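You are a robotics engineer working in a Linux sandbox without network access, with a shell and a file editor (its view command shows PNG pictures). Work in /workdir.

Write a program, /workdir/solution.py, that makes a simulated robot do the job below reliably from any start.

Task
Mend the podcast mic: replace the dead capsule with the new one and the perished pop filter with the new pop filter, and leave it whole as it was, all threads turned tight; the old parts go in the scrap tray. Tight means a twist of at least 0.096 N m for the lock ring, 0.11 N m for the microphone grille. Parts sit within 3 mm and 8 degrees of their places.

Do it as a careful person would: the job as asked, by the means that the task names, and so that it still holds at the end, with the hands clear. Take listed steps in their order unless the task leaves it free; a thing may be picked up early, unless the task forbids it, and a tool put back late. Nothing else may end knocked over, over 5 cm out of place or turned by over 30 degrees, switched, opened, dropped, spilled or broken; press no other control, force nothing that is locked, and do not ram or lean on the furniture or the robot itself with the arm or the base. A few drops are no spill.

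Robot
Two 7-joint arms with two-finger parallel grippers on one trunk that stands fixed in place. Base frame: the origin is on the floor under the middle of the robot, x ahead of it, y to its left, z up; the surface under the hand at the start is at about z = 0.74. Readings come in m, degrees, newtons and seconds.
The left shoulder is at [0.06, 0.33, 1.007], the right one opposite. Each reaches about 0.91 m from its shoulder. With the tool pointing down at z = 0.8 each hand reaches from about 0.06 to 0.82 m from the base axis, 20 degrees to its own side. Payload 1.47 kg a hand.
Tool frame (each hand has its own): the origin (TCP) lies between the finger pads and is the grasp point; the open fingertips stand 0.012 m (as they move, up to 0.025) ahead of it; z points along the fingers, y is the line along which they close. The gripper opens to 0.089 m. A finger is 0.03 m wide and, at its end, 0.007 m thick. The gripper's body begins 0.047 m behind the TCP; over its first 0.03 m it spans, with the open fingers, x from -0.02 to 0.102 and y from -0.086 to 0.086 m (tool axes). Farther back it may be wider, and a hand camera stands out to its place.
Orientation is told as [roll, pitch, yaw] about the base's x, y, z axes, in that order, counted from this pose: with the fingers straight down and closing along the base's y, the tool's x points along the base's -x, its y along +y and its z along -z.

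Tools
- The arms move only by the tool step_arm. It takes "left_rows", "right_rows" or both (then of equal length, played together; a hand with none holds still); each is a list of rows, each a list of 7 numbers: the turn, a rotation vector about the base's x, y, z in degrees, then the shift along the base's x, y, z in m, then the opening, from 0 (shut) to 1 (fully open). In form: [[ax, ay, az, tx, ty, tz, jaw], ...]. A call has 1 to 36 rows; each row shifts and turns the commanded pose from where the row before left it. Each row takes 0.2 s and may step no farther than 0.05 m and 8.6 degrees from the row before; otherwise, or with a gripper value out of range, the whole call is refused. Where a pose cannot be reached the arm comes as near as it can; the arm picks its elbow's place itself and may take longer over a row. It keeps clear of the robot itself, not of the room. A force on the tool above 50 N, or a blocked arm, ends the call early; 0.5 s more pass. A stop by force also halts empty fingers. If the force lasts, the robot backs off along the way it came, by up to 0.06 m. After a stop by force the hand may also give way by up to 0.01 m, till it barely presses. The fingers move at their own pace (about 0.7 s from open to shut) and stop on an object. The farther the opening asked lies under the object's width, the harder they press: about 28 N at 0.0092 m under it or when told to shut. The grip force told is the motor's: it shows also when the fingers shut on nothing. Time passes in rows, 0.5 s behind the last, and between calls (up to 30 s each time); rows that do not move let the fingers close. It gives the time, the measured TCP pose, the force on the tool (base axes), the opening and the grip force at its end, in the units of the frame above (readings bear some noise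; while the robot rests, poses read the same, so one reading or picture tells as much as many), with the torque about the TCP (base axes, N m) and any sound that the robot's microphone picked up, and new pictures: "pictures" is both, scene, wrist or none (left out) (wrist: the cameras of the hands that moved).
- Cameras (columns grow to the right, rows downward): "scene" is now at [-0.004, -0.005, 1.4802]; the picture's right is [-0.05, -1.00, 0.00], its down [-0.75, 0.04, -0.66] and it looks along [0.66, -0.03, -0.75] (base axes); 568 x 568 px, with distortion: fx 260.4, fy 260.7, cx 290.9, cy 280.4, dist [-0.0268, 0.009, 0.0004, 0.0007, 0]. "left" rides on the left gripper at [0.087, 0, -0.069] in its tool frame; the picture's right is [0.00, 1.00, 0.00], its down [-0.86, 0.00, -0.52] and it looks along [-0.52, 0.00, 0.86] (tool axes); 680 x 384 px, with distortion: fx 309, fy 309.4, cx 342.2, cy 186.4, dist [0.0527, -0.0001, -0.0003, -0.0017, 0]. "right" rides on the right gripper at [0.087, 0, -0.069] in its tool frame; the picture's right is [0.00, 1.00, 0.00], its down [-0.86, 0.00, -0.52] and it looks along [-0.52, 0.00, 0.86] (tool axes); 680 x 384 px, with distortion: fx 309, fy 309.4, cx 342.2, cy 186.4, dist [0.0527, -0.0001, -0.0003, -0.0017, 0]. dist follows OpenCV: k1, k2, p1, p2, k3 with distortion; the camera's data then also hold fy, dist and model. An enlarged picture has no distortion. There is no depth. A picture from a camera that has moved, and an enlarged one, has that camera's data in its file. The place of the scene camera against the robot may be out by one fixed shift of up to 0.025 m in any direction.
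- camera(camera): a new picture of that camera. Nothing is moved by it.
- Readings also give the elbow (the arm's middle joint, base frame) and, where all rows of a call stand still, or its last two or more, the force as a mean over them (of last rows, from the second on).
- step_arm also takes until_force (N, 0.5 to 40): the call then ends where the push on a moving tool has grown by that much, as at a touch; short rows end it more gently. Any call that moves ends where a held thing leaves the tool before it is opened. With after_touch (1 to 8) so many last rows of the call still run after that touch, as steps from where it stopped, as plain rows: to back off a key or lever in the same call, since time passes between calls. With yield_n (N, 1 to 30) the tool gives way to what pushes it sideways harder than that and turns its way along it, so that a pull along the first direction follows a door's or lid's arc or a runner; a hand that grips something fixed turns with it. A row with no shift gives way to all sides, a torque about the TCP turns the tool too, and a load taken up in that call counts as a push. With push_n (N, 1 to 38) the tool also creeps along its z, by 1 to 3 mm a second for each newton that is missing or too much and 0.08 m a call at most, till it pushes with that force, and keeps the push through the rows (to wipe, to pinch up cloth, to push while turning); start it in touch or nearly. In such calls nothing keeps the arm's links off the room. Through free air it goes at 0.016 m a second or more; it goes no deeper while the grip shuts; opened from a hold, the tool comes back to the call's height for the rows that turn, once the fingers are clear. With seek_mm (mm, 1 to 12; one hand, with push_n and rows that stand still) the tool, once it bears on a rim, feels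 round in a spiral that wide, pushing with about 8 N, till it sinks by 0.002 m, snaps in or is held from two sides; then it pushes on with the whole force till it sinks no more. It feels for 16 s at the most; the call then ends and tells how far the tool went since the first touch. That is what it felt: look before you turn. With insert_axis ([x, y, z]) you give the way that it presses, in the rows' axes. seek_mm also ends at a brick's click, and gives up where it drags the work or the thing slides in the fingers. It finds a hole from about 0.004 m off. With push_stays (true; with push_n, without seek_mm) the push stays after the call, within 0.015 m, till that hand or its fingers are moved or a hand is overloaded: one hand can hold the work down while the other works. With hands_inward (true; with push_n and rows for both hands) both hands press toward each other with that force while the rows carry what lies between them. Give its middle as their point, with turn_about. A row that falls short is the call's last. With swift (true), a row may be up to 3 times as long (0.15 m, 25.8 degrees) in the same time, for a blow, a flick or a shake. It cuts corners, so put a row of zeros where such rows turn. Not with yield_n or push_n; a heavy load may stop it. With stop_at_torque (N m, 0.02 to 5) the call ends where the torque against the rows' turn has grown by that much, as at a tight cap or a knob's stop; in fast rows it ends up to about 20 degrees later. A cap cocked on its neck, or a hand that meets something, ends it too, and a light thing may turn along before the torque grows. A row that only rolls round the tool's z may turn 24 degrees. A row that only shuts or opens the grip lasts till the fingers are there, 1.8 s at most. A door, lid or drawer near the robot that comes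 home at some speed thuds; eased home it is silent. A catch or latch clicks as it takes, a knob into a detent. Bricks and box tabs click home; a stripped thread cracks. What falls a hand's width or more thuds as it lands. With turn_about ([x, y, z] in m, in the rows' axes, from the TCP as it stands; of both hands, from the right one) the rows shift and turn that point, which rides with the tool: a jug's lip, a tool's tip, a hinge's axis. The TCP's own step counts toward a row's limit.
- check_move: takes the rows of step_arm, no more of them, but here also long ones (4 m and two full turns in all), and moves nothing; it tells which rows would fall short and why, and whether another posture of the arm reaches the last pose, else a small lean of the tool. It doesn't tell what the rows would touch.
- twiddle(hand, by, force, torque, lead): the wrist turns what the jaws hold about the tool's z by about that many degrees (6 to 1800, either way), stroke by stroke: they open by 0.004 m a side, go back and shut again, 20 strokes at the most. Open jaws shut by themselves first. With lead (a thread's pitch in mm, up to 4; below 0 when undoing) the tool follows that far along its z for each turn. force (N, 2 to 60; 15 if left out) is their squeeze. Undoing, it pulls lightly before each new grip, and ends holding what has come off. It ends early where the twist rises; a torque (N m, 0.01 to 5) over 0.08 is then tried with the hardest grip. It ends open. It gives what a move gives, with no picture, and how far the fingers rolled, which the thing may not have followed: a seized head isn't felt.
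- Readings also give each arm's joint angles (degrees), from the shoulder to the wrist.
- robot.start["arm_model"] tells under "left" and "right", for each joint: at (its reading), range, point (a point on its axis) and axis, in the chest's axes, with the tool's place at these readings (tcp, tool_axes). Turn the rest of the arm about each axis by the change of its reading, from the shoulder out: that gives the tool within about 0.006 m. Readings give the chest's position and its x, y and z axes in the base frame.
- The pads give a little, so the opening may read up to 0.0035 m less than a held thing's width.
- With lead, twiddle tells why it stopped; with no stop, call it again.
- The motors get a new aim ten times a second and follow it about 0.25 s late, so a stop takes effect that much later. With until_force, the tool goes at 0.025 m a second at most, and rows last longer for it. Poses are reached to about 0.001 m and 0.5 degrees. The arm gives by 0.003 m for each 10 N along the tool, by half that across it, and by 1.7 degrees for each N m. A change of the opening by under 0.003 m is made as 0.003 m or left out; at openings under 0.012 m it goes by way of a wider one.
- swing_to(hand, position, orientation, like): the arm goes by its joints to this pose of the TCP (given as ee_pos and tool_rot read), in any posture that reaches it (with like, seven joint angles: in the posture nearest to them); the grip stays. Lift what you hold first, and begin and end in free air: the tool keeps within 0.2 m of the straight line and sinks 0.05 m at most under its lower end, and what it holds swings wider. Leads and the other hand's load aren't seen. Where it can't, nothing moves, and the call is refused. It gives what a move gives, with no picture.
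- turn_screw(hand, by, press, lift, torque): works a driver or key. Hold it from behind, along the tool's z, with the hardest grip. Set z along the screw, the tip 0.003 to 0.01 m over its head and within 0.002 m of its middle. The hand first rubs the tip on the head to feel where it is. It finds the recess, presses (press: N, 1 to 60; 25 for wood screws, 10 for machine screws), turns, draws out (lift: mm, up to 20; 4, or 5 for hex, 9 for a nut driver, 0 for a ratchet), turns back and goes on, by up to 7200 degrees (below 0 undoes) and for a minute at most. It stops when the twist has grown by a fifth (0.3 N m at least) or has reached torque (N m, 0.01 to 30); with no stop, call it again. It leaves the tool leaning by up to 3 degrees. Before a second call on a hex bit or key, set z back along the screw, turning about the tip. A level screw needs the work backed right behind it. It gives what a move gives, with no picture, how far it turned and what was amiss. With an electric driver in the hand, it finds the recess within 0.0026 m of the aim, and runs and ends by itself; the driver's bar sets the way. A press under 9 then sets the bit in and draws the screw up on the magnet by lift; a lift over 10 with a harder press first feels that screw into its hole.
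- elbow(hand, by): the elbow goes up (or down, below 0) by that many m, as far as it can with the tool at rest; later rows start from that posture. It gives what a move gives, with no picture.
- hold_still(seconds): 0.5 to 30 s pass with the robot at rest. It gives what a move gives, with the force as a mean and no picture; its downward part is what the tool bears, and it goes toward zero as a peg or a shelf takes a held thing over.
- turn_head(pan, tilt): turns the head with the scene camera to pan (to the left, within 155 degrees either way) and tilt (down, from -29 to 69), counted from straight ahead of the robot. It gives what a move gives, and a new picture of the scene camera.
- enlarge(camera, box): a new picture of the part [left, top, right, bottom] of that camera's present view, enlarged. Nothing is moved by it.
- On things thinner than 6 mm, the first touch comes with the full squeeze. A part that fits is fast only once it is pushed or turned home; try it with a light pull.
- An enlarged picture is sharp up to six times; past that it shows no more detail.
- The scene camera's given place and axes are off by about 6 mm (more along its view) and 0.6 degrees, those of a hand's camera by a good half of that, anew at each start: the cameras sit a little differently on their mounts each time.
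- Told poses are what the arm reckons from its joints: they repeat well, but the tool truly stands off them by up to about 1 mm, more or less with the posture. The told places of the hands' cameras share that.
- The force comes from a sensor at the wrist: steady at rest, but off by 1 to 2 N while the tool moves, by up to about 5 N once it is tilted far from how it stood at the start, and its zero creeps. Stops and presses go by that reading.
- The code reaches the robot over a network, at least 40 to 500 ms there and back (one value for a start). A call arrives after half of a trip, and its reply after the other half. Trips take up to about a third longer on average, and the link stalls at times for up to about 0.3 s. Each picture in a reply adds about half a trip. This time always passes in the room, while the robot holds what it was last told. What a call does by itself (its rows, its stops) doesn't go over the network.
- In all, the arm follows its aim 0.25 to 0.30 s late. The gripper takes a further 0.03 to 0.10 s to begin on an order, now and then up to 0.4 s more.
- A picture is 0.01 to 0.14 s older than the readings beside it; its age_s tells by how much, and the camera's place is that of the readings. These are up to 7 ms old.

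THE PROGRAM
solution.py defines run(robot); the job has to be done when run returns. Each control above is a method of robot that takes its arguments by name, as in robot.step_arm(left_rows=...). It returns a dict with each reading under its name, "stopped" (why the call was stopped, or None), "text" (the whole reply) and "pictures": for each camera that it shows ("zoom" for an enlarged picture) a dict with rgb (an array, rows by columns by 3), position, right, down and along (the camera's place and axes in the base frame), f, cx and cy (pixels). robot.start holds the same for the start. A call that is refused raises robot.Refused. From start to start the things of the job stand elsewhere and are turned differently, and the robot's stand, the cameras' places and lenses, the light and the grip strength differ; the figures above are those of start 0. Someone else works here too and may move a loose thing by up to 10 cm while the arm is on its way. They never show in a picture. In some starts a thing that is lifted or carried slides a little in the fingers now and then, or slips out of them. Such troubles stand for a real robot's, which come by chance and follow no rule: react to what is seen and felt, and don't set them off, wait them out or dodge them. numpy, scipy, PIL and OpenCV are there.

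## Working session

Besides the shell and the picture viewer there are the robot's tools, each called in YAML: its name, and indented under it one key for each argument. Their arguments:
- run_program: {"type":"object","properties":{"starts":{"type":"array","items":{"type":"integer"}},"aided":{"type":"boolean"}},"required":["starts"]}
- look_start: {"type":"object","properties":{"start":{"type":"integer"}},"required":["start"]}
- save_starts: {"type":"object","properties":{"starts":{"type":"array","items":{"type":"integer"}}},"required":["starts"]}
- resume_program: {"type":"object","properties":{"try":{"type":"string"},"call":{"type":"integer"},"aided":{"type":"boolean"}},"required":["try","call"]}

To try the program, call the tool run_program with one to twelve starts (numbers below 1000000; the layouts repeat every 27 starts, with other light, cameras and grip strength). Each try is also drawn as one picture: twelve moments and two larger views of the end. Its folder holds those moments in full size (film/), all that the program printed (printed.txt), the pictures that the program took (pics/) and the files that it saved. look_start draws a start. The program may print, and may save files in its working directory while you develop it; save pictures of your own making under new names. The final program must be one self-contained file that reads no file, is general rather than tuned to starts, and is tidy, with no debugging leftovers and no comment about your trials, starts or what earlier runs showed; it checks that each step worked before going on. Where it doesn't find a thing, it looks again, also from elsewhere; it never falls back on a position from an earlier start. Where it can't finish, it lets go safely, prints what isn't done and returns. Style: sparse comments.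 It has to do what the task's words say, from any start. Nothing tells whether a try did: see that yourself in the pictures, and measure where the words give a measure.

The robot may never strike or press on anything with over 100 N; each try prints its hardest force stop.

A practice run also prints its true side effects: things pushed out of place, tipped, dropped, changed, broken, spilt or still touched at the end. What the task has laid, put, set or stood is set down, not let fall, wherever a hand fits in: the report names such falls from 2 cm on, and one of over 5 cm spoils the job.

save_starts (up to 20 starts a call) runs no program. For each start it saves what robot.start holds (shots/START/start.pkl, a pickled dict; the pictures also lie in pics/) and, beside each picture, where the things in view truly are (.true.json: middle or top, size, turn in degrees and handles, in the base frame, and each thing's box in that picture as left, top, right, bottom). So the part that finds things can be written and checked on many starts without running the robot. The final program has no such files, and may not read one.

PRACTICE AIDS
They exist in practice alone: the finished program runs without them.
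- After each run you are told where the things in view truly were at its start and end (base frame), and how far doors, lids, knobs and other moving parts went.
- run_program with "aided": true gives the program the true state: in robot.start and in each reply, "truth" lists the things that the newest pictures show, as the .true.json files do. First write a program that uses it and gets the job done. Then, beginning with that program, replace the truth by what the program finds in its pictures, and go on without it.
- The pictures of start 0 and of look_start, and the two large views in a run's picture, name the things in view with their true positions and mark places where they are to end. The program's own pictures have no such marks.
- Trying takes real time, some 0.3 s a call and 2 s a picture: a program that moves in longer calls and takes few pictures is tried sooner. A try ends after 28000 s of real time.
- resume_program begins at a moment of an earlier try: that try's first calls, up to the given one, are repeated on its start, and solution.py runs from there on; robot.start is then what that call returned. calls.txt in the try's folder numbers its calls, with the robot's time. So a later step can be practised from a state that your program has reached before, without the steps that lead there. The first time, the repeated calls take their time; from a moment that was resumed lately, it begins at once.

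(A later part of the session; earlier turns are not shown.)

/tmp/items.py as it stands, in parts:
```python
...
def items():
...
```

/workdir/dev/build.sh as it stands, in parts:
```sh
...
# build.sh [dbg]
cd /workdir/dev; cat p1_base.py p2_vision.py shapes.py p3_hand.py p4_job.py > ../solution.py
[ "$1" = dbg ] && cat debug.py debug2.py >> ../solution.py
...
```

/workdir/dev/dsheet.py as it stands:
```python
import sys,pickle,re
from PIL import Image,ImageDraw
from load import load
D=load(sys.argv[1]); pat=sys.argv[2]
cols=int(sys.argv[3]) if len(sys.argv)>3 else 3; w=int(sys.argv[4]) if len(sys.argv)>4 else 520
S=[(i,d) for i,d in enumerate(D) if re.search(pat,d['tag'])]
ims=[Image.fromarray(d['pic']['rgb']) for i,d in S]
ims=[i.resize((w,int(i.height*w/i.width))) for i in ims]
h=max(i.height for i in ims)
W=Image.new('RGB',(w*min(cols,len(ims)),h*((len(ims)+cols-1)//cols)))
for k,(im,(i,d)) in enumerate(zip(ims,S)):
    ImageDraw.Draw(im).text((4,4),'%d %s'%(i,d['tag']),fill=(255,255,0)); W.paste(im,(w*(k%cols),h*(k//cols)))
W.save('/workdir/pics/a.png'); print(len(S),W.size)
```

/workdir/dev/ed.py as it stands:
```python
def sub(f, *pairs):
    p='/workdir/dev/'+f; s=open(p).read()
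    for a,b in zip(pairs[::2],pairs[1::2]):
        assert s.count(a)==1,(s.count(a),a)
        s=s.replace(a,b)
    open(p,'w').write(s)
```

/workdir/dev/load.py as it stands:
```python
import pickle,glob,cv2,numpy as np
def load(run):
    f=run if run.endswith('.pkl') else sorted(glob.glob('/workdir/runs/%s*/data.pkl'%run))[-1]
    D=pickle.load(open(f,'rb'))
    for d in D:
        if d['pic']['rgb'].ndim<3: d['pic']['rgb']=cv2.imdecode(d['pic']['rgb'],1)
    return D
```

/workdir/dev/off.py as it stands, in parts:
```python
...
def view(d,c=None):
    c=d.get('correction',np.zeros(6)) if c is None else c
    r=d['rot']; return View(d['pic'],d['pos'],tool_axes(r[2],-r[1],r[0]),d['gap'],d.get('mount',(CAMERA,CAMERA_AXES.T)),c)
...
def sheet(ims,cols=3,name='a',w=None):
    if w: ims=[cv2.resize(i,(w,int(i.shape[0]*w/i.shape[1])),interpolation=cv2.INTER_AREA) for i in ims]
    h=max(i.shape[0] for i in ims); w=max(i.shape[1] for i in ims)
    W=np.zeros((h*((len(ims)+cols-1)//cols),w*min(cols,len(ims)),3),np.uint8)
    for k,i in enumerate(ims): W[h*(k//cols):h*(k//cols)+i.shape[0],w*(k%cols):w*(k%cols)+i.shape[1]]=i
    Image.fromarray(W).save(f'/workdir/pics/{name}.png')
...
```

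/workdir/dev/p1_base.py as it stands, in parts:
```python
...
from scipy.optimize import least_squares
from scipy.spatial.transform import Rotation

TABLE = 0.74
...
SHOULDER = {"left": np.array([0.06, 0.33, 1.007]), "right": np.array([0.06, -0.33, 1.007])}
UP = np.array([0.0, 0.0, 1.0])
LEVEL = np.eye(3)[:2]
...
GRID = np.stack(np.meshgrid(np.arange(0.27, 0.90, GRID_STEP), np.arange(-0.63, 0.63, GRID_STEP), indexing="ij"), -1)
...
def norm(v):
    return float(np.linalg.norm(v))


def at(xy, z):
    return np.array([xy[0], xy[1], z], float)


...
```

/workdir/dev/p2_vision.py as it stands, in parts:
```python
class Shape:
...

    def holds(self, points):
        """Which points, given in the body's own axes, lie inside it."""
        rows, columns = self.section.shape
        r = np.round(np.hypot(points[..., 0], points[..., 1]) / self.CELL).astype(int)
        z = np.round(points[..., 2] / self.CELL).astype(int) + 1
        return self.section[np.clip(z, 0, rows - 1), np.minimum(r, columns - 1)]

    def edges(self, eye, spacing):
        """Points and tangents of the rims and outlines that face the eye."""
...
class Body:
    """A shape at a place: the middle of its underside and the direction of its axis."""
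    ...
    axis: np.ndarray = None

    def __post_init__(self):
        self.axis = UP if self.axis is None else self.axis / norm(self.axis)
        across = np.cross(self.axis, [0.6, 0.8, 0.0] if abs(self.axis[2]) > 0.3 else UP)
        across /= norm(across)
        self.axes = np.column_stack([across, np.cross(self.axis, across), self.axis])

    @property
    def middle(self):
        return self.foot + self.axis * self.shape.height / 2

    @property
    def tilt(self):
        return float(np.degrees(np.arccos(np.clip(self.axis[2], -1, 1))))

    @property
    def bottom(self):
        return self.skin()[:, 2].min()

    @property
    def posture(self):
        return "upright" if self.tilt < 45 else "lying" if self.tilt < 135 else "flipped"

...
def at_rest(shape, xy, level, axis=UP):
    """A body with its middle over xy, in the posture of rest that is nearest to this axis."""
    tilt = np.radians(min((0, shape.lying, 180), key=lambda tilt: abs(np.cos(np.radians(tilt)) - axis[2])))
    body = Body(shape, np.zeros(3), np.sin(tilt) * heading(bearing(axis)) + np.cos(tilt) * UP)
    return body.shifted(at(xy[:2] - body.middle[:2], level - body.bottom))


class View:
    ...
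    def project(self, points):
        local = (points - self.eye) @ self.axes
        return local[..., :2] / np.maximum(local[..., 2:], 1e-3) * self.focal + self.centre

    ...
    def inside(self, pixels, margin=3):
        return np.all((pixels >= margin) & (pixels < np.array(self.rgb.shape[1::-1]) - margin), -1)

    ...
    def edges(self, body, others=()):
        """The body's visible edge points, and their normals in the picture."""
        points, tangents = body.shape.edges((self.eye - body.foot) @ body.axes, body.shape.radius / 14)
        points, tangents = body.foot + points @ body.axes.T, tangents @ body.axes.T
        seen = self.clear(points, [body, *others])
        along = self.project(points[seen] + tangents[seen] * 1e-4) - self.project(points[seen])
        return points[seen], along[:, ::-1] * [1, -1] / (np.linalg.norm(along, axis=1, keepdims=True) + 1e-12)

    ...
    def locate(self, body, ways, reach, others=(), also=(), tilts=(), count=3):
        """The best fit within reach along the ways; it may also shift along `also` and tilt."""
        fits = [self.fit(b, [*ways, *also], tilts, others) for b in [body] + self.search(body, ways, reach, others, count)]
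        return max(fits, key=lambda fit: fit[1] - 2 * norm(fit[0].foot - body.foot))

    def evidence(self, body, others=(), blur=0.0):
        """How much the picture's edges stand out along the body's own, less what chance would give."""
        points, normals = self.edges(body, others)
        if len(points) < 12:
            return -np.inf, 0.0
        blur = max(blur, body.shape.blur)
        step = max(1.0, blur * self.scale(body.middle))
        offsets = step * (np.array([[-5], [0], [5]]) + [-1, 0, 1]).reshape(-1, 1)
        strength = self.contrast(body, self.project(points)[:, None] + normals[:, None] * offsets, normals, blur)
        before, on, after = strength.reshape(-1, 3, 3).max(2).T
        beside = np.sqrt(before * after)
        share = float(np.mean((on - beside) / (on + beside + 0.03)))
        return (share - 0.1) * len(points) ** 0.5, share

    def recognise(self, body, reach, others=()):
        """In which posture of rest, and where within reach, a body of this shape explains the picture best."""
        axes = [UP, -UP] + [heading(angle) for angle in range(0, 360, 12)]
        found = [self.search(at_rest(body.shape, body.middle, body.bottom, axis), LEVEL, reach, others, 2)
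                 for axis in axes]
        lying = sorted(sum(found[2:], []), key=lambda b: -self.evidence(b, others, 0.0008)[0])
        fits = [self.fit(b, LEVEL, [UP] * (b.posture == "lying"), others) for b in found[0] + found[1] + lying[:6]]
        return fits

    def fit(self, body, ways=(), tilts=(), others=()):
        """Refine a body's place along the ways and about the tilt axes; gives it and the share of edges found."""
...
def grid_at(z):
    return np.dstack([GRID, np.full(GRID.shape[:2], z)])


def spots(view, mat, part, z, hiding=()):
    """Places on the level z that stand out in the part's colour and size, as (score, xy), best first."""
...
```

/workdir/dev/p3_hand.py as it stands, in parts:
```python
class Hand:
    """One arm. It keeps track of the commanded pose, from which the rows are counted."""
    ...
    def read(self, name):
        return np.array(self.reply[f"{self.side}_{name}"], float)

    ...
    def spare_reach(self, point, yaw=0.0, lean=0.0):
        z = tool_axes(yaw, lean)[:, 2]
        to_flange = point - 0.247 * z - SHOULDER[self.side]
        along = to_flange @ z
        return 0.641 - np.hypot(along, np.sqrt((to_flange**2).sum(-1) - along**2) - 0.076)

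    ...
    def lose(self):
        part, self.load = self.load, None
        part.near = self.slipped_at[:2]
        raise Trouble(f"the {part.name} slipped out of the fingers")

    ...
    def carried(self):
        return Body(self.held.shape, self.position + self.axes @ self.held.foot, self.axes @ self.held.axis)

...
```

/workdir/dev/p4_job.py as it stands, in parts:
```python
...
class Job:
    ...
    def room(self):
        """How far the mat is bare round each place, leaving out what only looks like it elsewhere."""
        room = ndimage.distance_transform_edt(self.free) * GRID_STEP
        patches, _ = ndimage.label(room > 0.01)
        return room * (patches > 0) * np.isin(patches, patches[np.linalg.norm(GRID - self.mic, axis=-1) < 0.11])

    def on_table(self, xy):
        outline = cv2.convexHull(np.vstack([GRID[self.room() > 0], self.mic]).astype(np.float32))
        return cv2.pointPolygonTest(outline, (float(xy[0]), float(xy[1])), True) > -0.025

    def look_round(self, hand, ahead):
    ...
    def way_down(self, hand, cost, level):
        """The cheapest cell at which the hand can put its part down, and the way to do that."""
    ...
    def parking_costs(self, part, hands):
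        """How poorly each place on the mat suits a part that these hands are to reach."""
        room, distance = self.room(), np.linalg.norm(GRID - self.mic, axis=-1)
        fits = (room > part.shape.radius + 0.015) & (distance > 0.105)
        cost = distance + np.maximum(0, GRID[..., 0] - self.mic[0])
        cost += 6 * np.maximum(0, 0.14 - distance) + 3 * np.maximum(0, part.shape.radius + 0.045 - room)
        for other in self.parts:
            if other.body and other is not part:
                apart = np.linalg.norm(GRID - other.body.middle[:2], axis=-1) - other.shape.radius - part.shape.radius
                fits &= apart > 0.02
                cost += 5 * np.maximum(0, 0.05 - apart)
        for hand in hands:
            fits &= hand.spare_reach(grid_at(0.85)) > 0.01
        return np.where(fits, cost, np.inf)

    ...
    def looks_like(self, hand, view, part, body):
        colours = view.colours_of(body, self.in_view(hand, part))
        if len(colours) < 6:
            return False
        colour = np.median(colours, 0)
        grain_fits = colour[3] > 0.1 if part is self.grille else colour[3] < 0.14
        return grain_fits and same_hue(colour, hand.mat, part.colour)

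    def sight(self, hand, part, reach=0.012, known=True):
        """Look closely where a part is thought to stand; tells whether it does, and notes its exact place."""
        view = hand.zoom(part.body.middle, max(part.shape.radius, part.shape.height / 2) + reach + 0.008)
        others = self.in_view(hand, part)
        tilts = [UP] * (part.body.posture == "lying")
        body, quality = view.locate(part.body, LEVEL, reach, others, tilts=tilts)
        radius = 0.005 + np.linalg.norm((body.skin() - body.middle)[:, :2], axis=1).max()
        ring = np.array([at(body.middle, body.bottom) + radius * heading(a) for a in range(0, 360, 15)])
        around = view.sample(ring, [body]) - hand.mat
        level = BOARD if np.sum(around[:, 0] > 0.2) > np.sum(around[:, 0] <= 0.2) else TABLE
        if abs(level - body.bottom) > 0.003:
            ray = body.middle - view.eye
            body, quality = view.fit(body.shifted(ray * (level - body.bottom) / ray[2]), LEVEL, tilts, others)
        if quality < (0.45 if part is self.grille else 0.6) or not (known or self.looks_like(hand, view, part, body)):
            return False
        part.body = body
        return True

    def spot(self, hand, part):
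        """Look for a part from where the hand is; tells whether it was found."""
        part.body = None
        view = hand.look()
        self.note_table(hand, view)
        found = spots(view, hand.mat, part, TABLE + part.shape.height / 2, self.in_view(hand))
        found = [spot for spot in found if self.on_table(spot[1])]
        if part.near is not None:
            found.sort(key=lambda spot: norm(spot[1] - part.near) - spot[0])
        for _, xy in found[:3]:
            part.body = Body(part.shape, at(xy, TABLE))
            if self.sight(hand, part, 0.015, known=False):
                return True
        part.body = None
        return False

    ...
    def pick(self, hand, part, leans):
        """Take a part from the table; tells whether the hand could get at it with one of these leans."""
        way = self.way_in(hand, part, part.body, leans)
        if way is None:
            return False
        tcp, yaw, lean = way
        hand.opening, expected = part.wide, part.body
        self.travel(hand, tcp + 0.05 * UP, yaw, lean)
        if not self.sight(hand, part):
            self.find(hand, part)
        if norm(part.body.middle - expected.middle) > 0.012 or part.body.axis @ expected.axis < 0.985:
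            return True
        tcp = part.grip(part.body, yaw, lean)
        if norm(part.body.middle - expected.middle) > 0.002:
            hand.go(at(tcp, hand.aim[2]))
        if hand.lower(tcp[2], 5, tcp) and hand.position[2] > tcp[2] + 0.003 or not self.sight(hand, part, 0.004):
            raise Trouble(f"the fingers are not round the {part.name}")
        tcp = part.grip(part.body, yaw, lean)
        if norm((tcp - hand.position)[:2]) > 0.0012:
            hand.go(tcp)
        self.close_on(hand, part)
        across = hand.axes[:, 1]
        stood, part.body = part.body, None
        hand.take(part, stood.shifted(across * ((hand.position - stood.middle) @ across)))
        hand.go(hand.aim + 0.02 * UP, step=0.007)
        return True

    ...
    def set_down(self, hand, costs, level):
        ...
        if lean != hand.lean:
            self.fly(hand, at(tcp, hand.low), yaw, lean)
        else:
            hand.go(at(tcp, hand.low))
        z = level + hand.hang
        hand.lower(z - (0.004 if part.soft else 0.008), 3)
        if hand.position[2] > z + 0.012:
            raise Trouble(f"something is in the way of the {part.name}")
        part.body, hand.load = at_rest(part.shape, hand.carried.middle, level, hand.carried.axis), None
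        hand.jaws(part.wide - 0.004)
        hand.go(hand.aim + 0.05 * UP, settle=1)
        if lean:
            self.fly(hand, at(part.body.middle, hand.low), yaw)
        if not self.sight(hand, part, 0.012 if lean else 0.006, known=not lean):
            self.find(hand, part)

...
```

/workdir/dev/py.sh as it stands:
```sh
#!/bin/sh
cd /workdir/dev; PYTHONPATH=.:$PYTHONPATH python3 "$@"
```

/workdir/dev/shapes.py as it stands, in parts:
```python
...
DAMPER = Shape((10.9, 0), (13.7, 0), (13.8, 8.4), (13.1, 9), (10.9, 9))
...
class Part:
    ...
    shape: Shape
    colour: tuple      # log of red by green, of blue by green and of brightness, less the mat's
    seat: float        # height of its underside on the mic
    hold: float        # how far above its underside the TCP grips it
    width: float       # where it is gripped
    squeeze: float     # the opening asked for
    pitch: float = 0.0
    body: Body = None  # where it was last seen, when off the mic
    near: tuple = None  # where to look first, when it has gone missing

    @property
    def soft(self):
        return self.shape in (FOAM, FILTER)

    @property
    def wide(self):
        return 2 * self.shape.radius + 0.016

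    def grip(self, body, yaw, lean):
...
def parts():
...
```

```bash
cd /workdir/dev; cat > /tmp/t2.py <<'EOF'
from off import *
P={p.name:p for p in parts()}
TN={'grille':'microphone grille'}
ims=[]
for run in ('053_start11','054_start11','057_start11'):
    for i,d in enumerate(load(run)):
        if d['tag'].startswith('wide'):
            v=view(d)
            out=[]
            for name,p in P.items():
                t=d['truth'].get(TN.get(name,name))
                if not t or t['centre'][2]>0.8: continue
                c=np.array(t['centre'])
                if not v.inside(v.project(c),20): continue
                S=spots(v,d['mat'],p,TABLE+p.shape.height/2)
                k=[(j,s) for j,(s,xy) in enumerate(S) if norm(xy-c[:2])<0.02]
                out.append('%s t%d:%s/%d'%(name[:9],t['tilt'],'%d(%.2f,%.0fmm)'%(*k[0],1000*norm(S[k[0][0]][1]-c[:2])) if k else 'MISS',len(S)))
            print(run[:3],i,' '.join(out))
            ims.append(np.clip(v.rgb*1.3,0,255).astype(np.uint8))
sheet(ims[-6:],2)
EOF
./py.sh /tmp/t2.py
```

```text
053 10 grille t0:0(0.62,15mm)/6 perished  t0:0(0.63,7mm)/6 resonator t180:0(0.63,2mm)/10 dead caps t0:0(0.47,9mm)/7
054 6 grille t0:0(0.61,18mm)/7 perished  t0:0(0.63,6mm)/6 resonator t90:3(0.44,3mm)/10 dead caps t0:0(0.45,11mm)/7
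057 17 foam wind t0:0(0.63,5mm)/2 grille t0:0(0.61,12mm)/7 perished  t0:0(0.63,6mm)/6 resonator t0:0(0.60,1mm)/12 lock ring t90:3(0.48,5mm)/9 damping r t0:0(0.46,15mm)/1 dead caps t0:0(0.46,13mm)/9 new capsu t0:0(0.64,1mm)/2
057 27 foam wind t0:0(0.65,5mm)/2 grille t0:0(0.63,12mm)/8 perished  t0:0(0.63,9mm)/6 resonator t0:0(0.61,4mm)/10 lock ring t180:3(0.37,9mm)/11 damping r t0:0(0.38,12mm)/1 dead caps t0:0(0.46,13mm)/7 new capsu t0:0(0.64,5mm)/2
057 37 foam wind t0:0(0.68,2mm)/2 grille t0:0(0.61,17mm)/7 perished  t0:MISS/8 resonator t0:0(0.54,1mm)/8 lock ring t180:2(0.42,9mm)/9 damping r t0:0(0.37,7mm)/1 dead caps t0:MISS/10 new capsu t0:0(0.63,1mm)/2 new pop f t90:0(0.60,4mm)/1
057 47 foam wind t0:0(0.70,3mm)/2 grille t0:MISS/8 perished  t0:MISS/8 resonator t0:0(0.54,6mm)/10 lock ring t180:2(0.44,9mm)/10 damping r t0:0(0.37,6mm)/1 dead caps t0:MISS/8 new capsu t0:0(0.63,7mm)/3 new pop f t180:0(0.65,3mm)/1
057 57 foam wind t0:0(0.69,4mm)/3 grille t0:2(0.48,17mm)/11 resonator t0:0(0.66,2mm)/12 lock ring t180:8(0.34,5mm)/14 damping r t0:0(0.20,8mm)/1 dead caps t0:8(0.25,11mm)/13 new capsu t99:2(0.40,3mm)/3
057 67 foam wind t0:0(0.68,2mm)/2 grille t90:0(0.58,3mm)/12 perished  t0:MISS/5 resonator t0:0(0.66,1mm)/15 lock ring t180:3(0.46,9mm)/14 damping r t0:0(0.20,7mm)/1 dead caps t0:MISS/10 new pop f t180:0(0.62,3mm)/1
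057 77 foam wind t90:0(0.70,7mm)/3 grille t90:0(0.64,4mm)/9 perished  t0:0(0.64,10mm)/6 resonator t0:0(0.63,1mm)/12 lock ring t180:3(0.44,10mm)/13 damping r t0:0(0.29,9mm)/1 dead caps t0:MISS/15 new capsu t99:2(0.41,13mm)/3 new pop f t180:0(0.64,3mm)/1
```

View /workdir/pics/a.png

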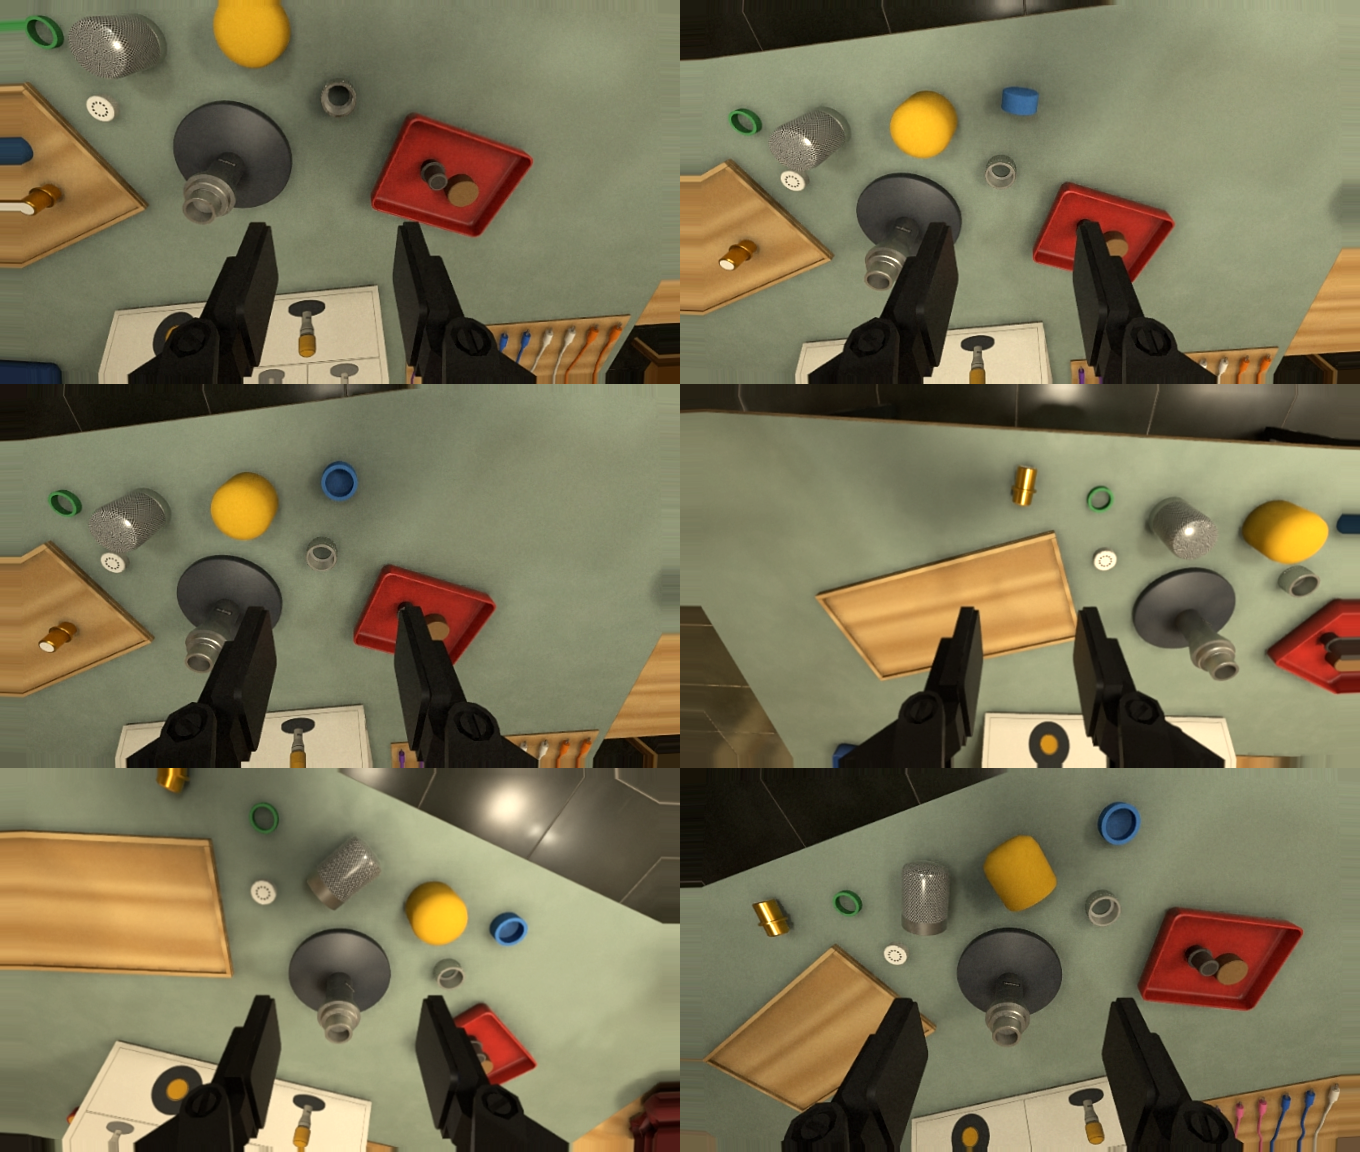

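```bash
cd /workdir/dev; cat > /tmp/e.py <<'EOF'
from ed import sub
sub('p2_vision.py',
'''        """How much the picture's edges stand out along the body's own, less what chance would give."""
        points, normals = self.edges(body, others)
        if len(points) < 12:
            return -np.inf, 0.0
''','''        """How much the picture's edges stand out along the body's own, less what chance would give."""
        points, normals = self.edges(body, others)
        if len(points) < 12:
            return -np.inf
''',
'''        share = float(np.mean((on - beside) / (on + beside + 0.03)))
        return (share - 0.1) * len(points) ** 0.5, share
''','''        return (np.mean((on - beside) / (on + beside + 0.03)) - 0.1) * len(points) ** 0.5
''',
'''        lying = sorted(sum(found[2:], []), key=lambda b: -self.evidence(b, others, 0.0008)[0])
        fits = [self.fit(b, LEVEL, [UP] * (b.posture == "lying"), others) for b in found[0] + found[1] + lying[:6]]
        return fits
''','''        lying = sorted(sum(found[2:], []), key=lambda b: -self.evidence(b, others, 0.0008))
        trials = found[0] + found[1] * (body.shape is not DAMPER) + lying[:6]
        fits = [self.fit(b, LEVEL, b.swivel, others)[0] for b in trials]
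        return max(fits, key=lambda b: self.evidence(b, others) + 0.2 * (b.posture == "upright"))
''',
'''    def holds(self, points):
        return self.shape.holds((points - self.foot) @ self.axes)
''','''    @property
    def swivel(self):
        """The axes about which it can be turned as it rests, and look different."""
        return [UP] if self.posture == "lying" else []

    def holds(self, points):
        return self.shape.holds((points - self.foot) @ self.axes)
''')
sub('shapes.py',
'''    near: tuple = None  # where to look first, when it has gone missing
''','''    near: tuple = None  # where to look first, when it has gone missing
    upset: bool = False  # whether it may have fallen over
''')
sub('p3_hand.py',
'''        part.near = self.slipped_at[:2]
''','''        part.near, part.upset = self.slipped_at[:2], True
''')
sub('p4_job.py',
'''    def on_table(self, xy):
        outline = cv2.convexHull(np.vstack([GRID[self.room() > 0], self.mic]).astype(np.float32))
        return cv2.pointPolygonTest(outline, (float(xy[0]), float(xy[1])), True) > -0.025
''','''    def from_edge(self, xy):
        """How far inside the outline of the mat."""
        sides = ConvexHull(np.vstack([GRID[self.room() > 0], self.mic + 0.06 * LEVEL[:, :2], self.mic])).equations
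        return -(xy @ sides[:, :2].T + sides[:, 2]).max(-1)
''',
'''        cost = distance + np.maximum(0, GRID[..., 0] - self.mic[0])
''','''        cost = distance + 2.5 * np.maximum(0, 0.17 - self.from_edge(GRID))
''',
'''if self.on_table(spot[1])]''','''if self.from_edge(spot[1]) > -0.025]''',
'''        tilts = [UP] * (part.body.posture == "lying")
        body, quality = view.locate(part.body, LEVEL, reach, others, tilts=tilts)
        radius''','''        body, quality = view.locate(part.body, LEVEL, reach, others, tilts=part.body.swivel)
        needed = 0.45 if part is self.grille or body.posture != "upright" else 0.6
        in_doubt = not between_fingers and (part.upset or quality < needed)
        if in_doubt:
            body = view.recognise(part.body, reach, others)
        radius''',
'''    def sight(self, hand, part, reach=0.012, known=True):
        """Look closely where a part is thought to stand; tells whether it does, and notes its exact place."""
''','''    def sight(self, hand, part, reach=0.012, known=True, between_fingers=False):
        """Look closely where a part is thought to rest; tells whether it does, and notes exactly how."""
''',
'''LEVEL, tilts, others)
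        if quality < (0.45 if part is self.grille else 0.6) or not (known or self.looks_like(hand, view, part, body)):
            return False
        part.body = body
        return True
''','''LEVEL, body.swivel, others)
        shape_fits = view.evidence(body, others) > 3 if in_doubt else quality > needed
        if not shape_fits or (in_doubt or not known) and not self.looks_like(hand, view, part, body):
            return False
        part.body, part.upset = body, part.upset or body.posture != "upright"
        return True
''',
'''not self.sight(hand, part, 0.004):''','''not self.sight(hand, part, 0.004, between_fingers=True):''',
'''        for _, xy in found[:3]:''','''        for _, xy in found[:4]:''',
'''        part.body, hand.load = at_rest(part.shape, hand.carried.middle, level, hand.carried.axis), None
''','''        part.body, hand.load = at_rest(part.shape, hand.carried.middle, level, hand.carried.axis), None
        part.upset = bool(lean) or part.body.posture != "upright"
''',
'''0.012 if lean else 0.006, known=not lean):''','''0.012 if part.upset else 0.006):''',
)
sub('p1_base.py','''from scipy.spatial.transform''','''from scipy.spatial import ConvexHull
from scipy.spatial.transform''')
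EOF
cp /tmp/e.py /tmp/e_.py; PYTHONPATH=/workdir/dev ./py.sh /tmp/e.py && ./build.sh dbg
cat > /tmp/pk.py <<'EOF'
import sys,glob,pickle
src=''.join(open('/workdir/dev/%s.py'%f).read() for f in ('p1_base','p2_vision','shapes','p3_hand','p4_job'))
exec(src)
from PIL import Image
def fake(S):
    j=Job.__new__(Job); j.hands=[]
    for side in SHOULDER:
        h=Hand.__new__(Hand); h.side=side; h.sign=1 if side=='left' else -1; h.load=None; j.hands.append(h)
    j.left,j.right=j.hands; j.parts=parts()
    (j.foam, j.grille, j.old_filter, j.cap, j.lock, j.damper, j.old_capsule, j.new_capsule, j.new_filter) = j.parts
    j.mic=np.array(S['mic']); j.tray=tuple(np.array(v) for v in S['tray']); j.worker=j.left if S['worker']=='left' else j.right
    j.free=np.unpackbits(np.frombuffer(S['free'],np.uint8))[:GRID[...,0].size].reshape(GRID.shape[:2])>0
    j.stack=list(j.parts[6::-1]); return j
ims=[]
for d in sorted(glob.glob('/workdir/runs/04[789]_*/states.pkl'),key=lambda d:int(d.split('start')[1].split('/')[0])):
    if '047_start0' in d: continue
    ST=pickle.load(open(d,'rb')); ks=[k for k in ST if ST[k][0]=='scrap'] or [max(ST)]
    S=ST[ks[0]][2]; j=fake(S)
    im=np.dstack([j.free*np.uint8(90)]*3); im[j.room()>0]=150
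    im[(j.worker.spare_reach(grid_at(0.85))<0.01)]//=2
    im=cv2.resize(im,None,fx=2,fy=2,interpolation=cv2.INTER_NEAREST)
    px=lambda xy:(int((xy[1]+0.63)/0.0015),int((xy[0]-0.27)/0.0015))
    out=[]
    for p in j.parts[:7]:
        old=S['parts'][p.name][0]
        if old: cv2.circle(im,px(old[0]),int(p.shape.radius/0.0015),(255,0,0),1)
        j.stack.remove(p)
        scrap=p in(j.old_filter,j.old_capsule)
        if scrap and j.worker is j.left: continue
        h=j.worker; h.load=p; h.held=Body(p.shape,np.array([0,0,p.hold]),-UP)
        try:
            cell,way=j.way_down(h,j.parking_costs(p,[h,*j.hands*scrap]),TABLE)
        except Trouble as e: out.append('X'); continue
        p.body=Body(p.shape,at(GRID[cell],TABLE)); cv2.circle(im,px(GRID[cell]),int(p.shape.radius/0.0015),(0,255,0),2)
        cv2.putText(im,p.name[0],(px(GRID[cell])[0]-5,px(GRID[cell])[1]+5),0,0.5,(255,255,0),1)
        out.append('%.0f/%.0f'%(100*j.from_edge(GRID[cell]),100*norm(GRID[cell]-j.mic)))
    cv2.circle(im,px(j.mic),44,(0,0,255),2); cv2.putText(im,d.split('/')[3]+' '+j.worker.side,(5,20),0,0.7,(255,255,0),2)
    print(d.split('/')[3],j.worker.side,out); ims.append(im[:, 70:-70])
from off import sheet
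sheet(ims,3,w=600)
EOF
PYTHONPATH=/workdir/dev ./py.sh /tmp/pk.py
```

```text
1463 ../solution.pyTraceback (most recent call last):
  File "/tmp/pk.py", line 3, in <module>
    exec(src)
    ~~~~^^^^^
  File "<string>", line 4, in <module>
ModuleNotFoundError: No module named 'cv2'
```

View /workdir/pics/a.png

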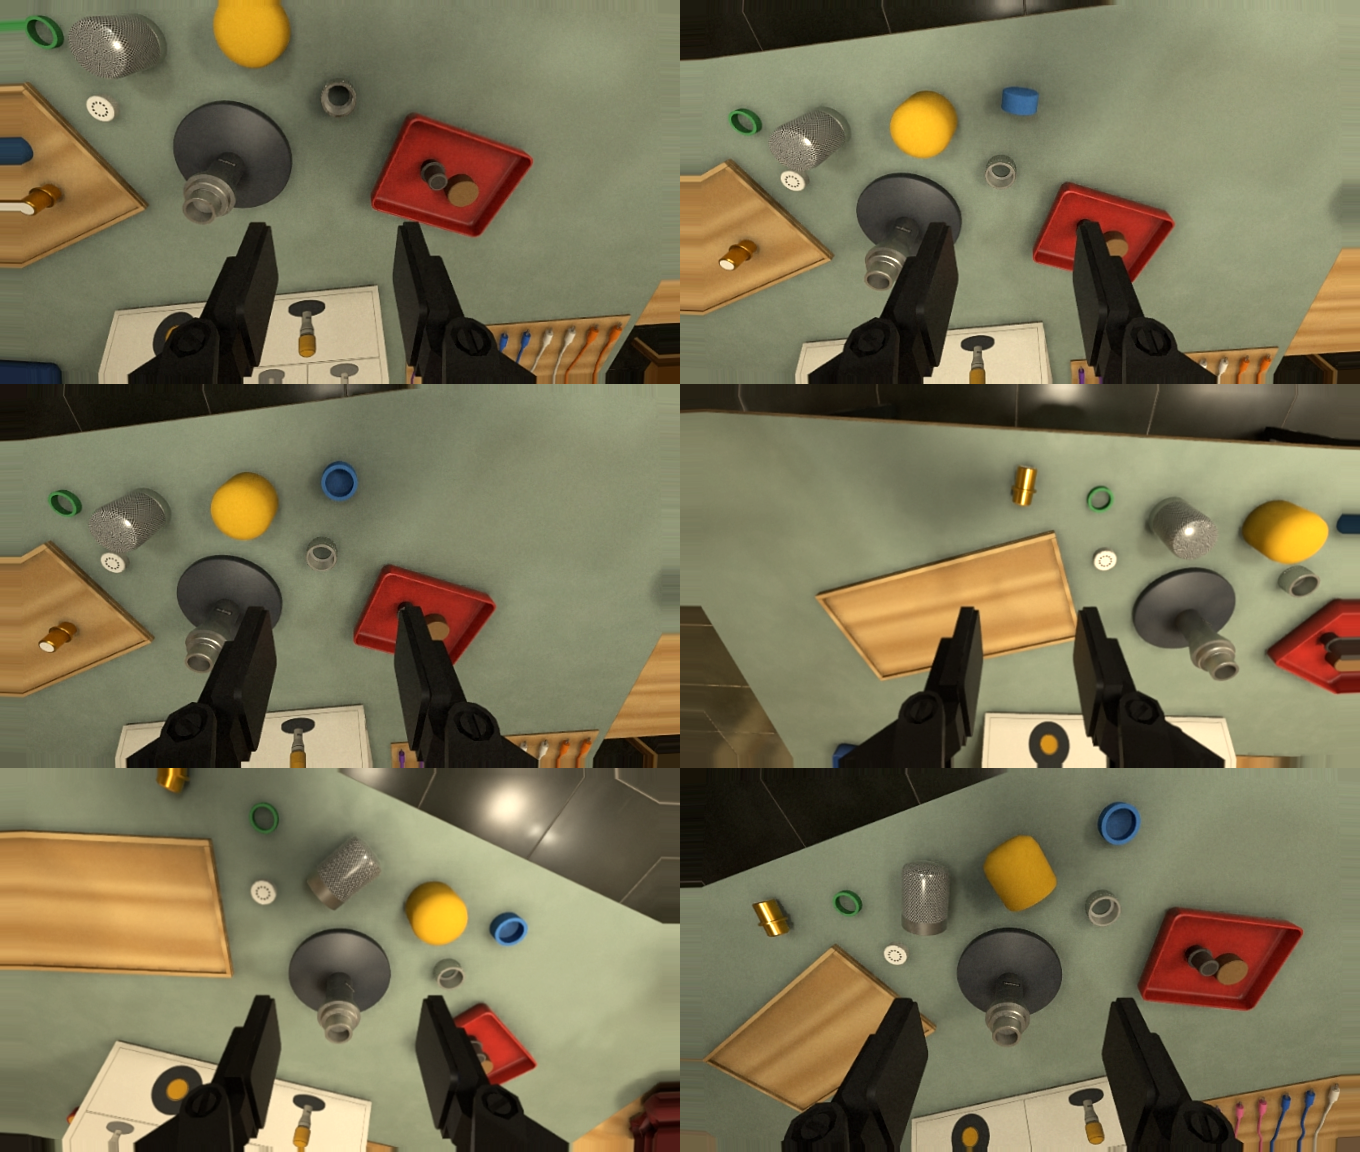

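```bash
cd /workdir/dev; cat py.sh; git diff 2>/dev/null | head -1; grep -n "from_edge" p4_job.py; ./py.sh /tmp/pk.py
```

```text
#!/bin/sh
cd /workdir/dev; PYTHONPATH=.:$PYTHONPATH python3 "$@"
43:    def from_edge(self, xy):
208:        cost = distance + 2.5 * np.maximum(0, 0.17 - self.from_edge(GRID))
274:        found = [spot for spot in found if self.from_edge(spot[1]) > -0.025]
048_start0 right ['18/15', '22/14', '17/22', '19/14', '21/23', '16/15', '13/22']
047_start1 left ['17/14', '21/14', '22/14', '15/14', '24/14']
048_start2 left ['17/14', '14/14', '8/14', '19/11', '14/23']
048_start3 left ['21/14', '17/14', '17/14', '28/14', '25/21']
048_start4 left ['23/15', '15/14', '19/14', '13/14', '17/25']
048_start5 right ['25/14', '26/14', '23/18', '17/14', '24/13', '23/23', '12/14']
048_start6 left ['16/14', '16/14', '13/14', '11/22', '14/23']
049_start6 left ['17/16', '15/14', '17/14', '12/23', '8/14']
049_start7 right ['23/15', '24/14', '22/13', '13/14', '10/14', '19/16', '18/14']
049_start8 right ['11/14', '15/13', '8/24', '17/11', '7/14', '4/14', '3/14']
049_start9 right ['20/14', '19/14', '13/19', '20/14', '7/14', '21/14', '11/27']
049_start10 left ['20/14', '17/14', '18/14', '15/24', '10/14']
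049_start11 right ['16/14', '17/21', '12/14', '19/14', '9/14', '20/11', '7/14']
049_start12 right ['28/14', '26/17', '25/18', '16/14', '25/21', '13/14', '27/13']
```

View /workdir/pics/a.png

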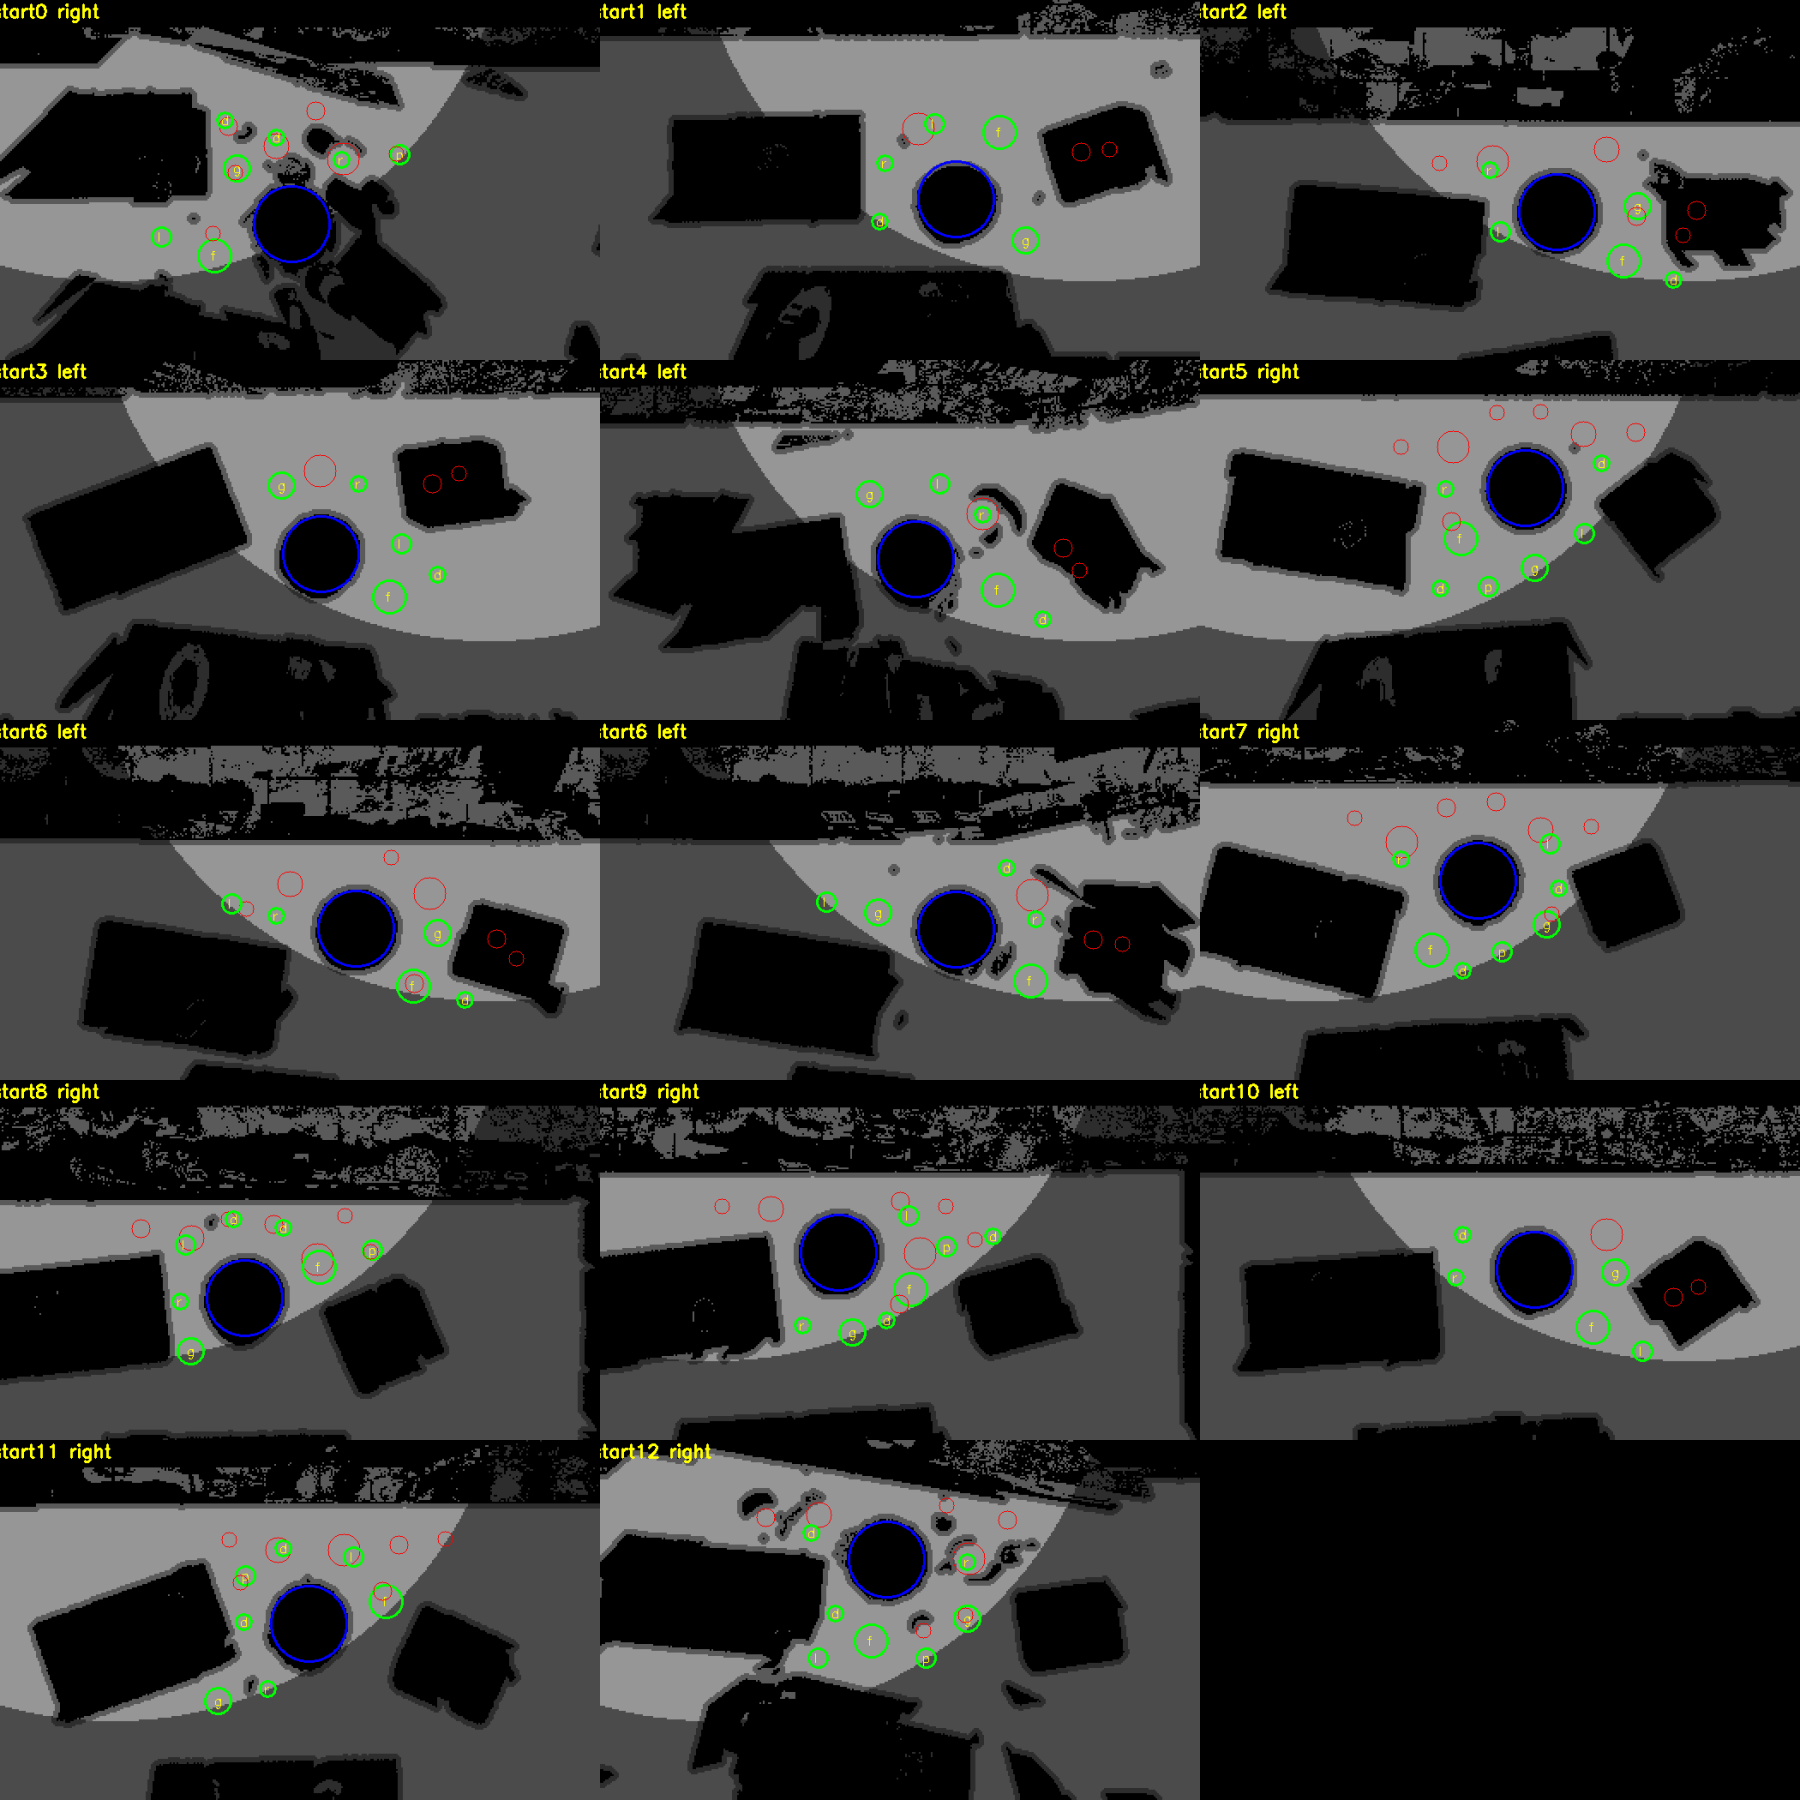

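```bash
cd /workdir/dev; ./py.sh dsheet.py 049_start12 '^look<look_round|^look<set_down' 3 600; grep -h "lower<set_down" ../runs/04[89]*/log.txt | grep -vc STOP;  grep -h "lower<set_down" ../runs/04[89]*/log.txt | grep -c STOP; grep -h "lower<set_down" ../runs/04[89]*/log.txt | grep -v STOP | sed 's/.*\(jaw0.[0-9]*\).*/\1/' | sort | uniq -c;  grep -h "lower<set_down" ../runs/04[89]*/log.txt | grep  STOP | sed 's/.*\(jaw0.[0-9]*\).*/\1/' | sort | uniq -c
```

```text
18 (1800, 2028)
25
98
     16 jaw0.0346
      1 jaw0.0390
      8 jaw0.0554
     25 jaw0.0140
     13 jaw0.0210
     16 jaw0.0220
     14 jaw0.0280
      8 jaw0.0346
     13 jaw0.0390
      9 jaw0.0554
```

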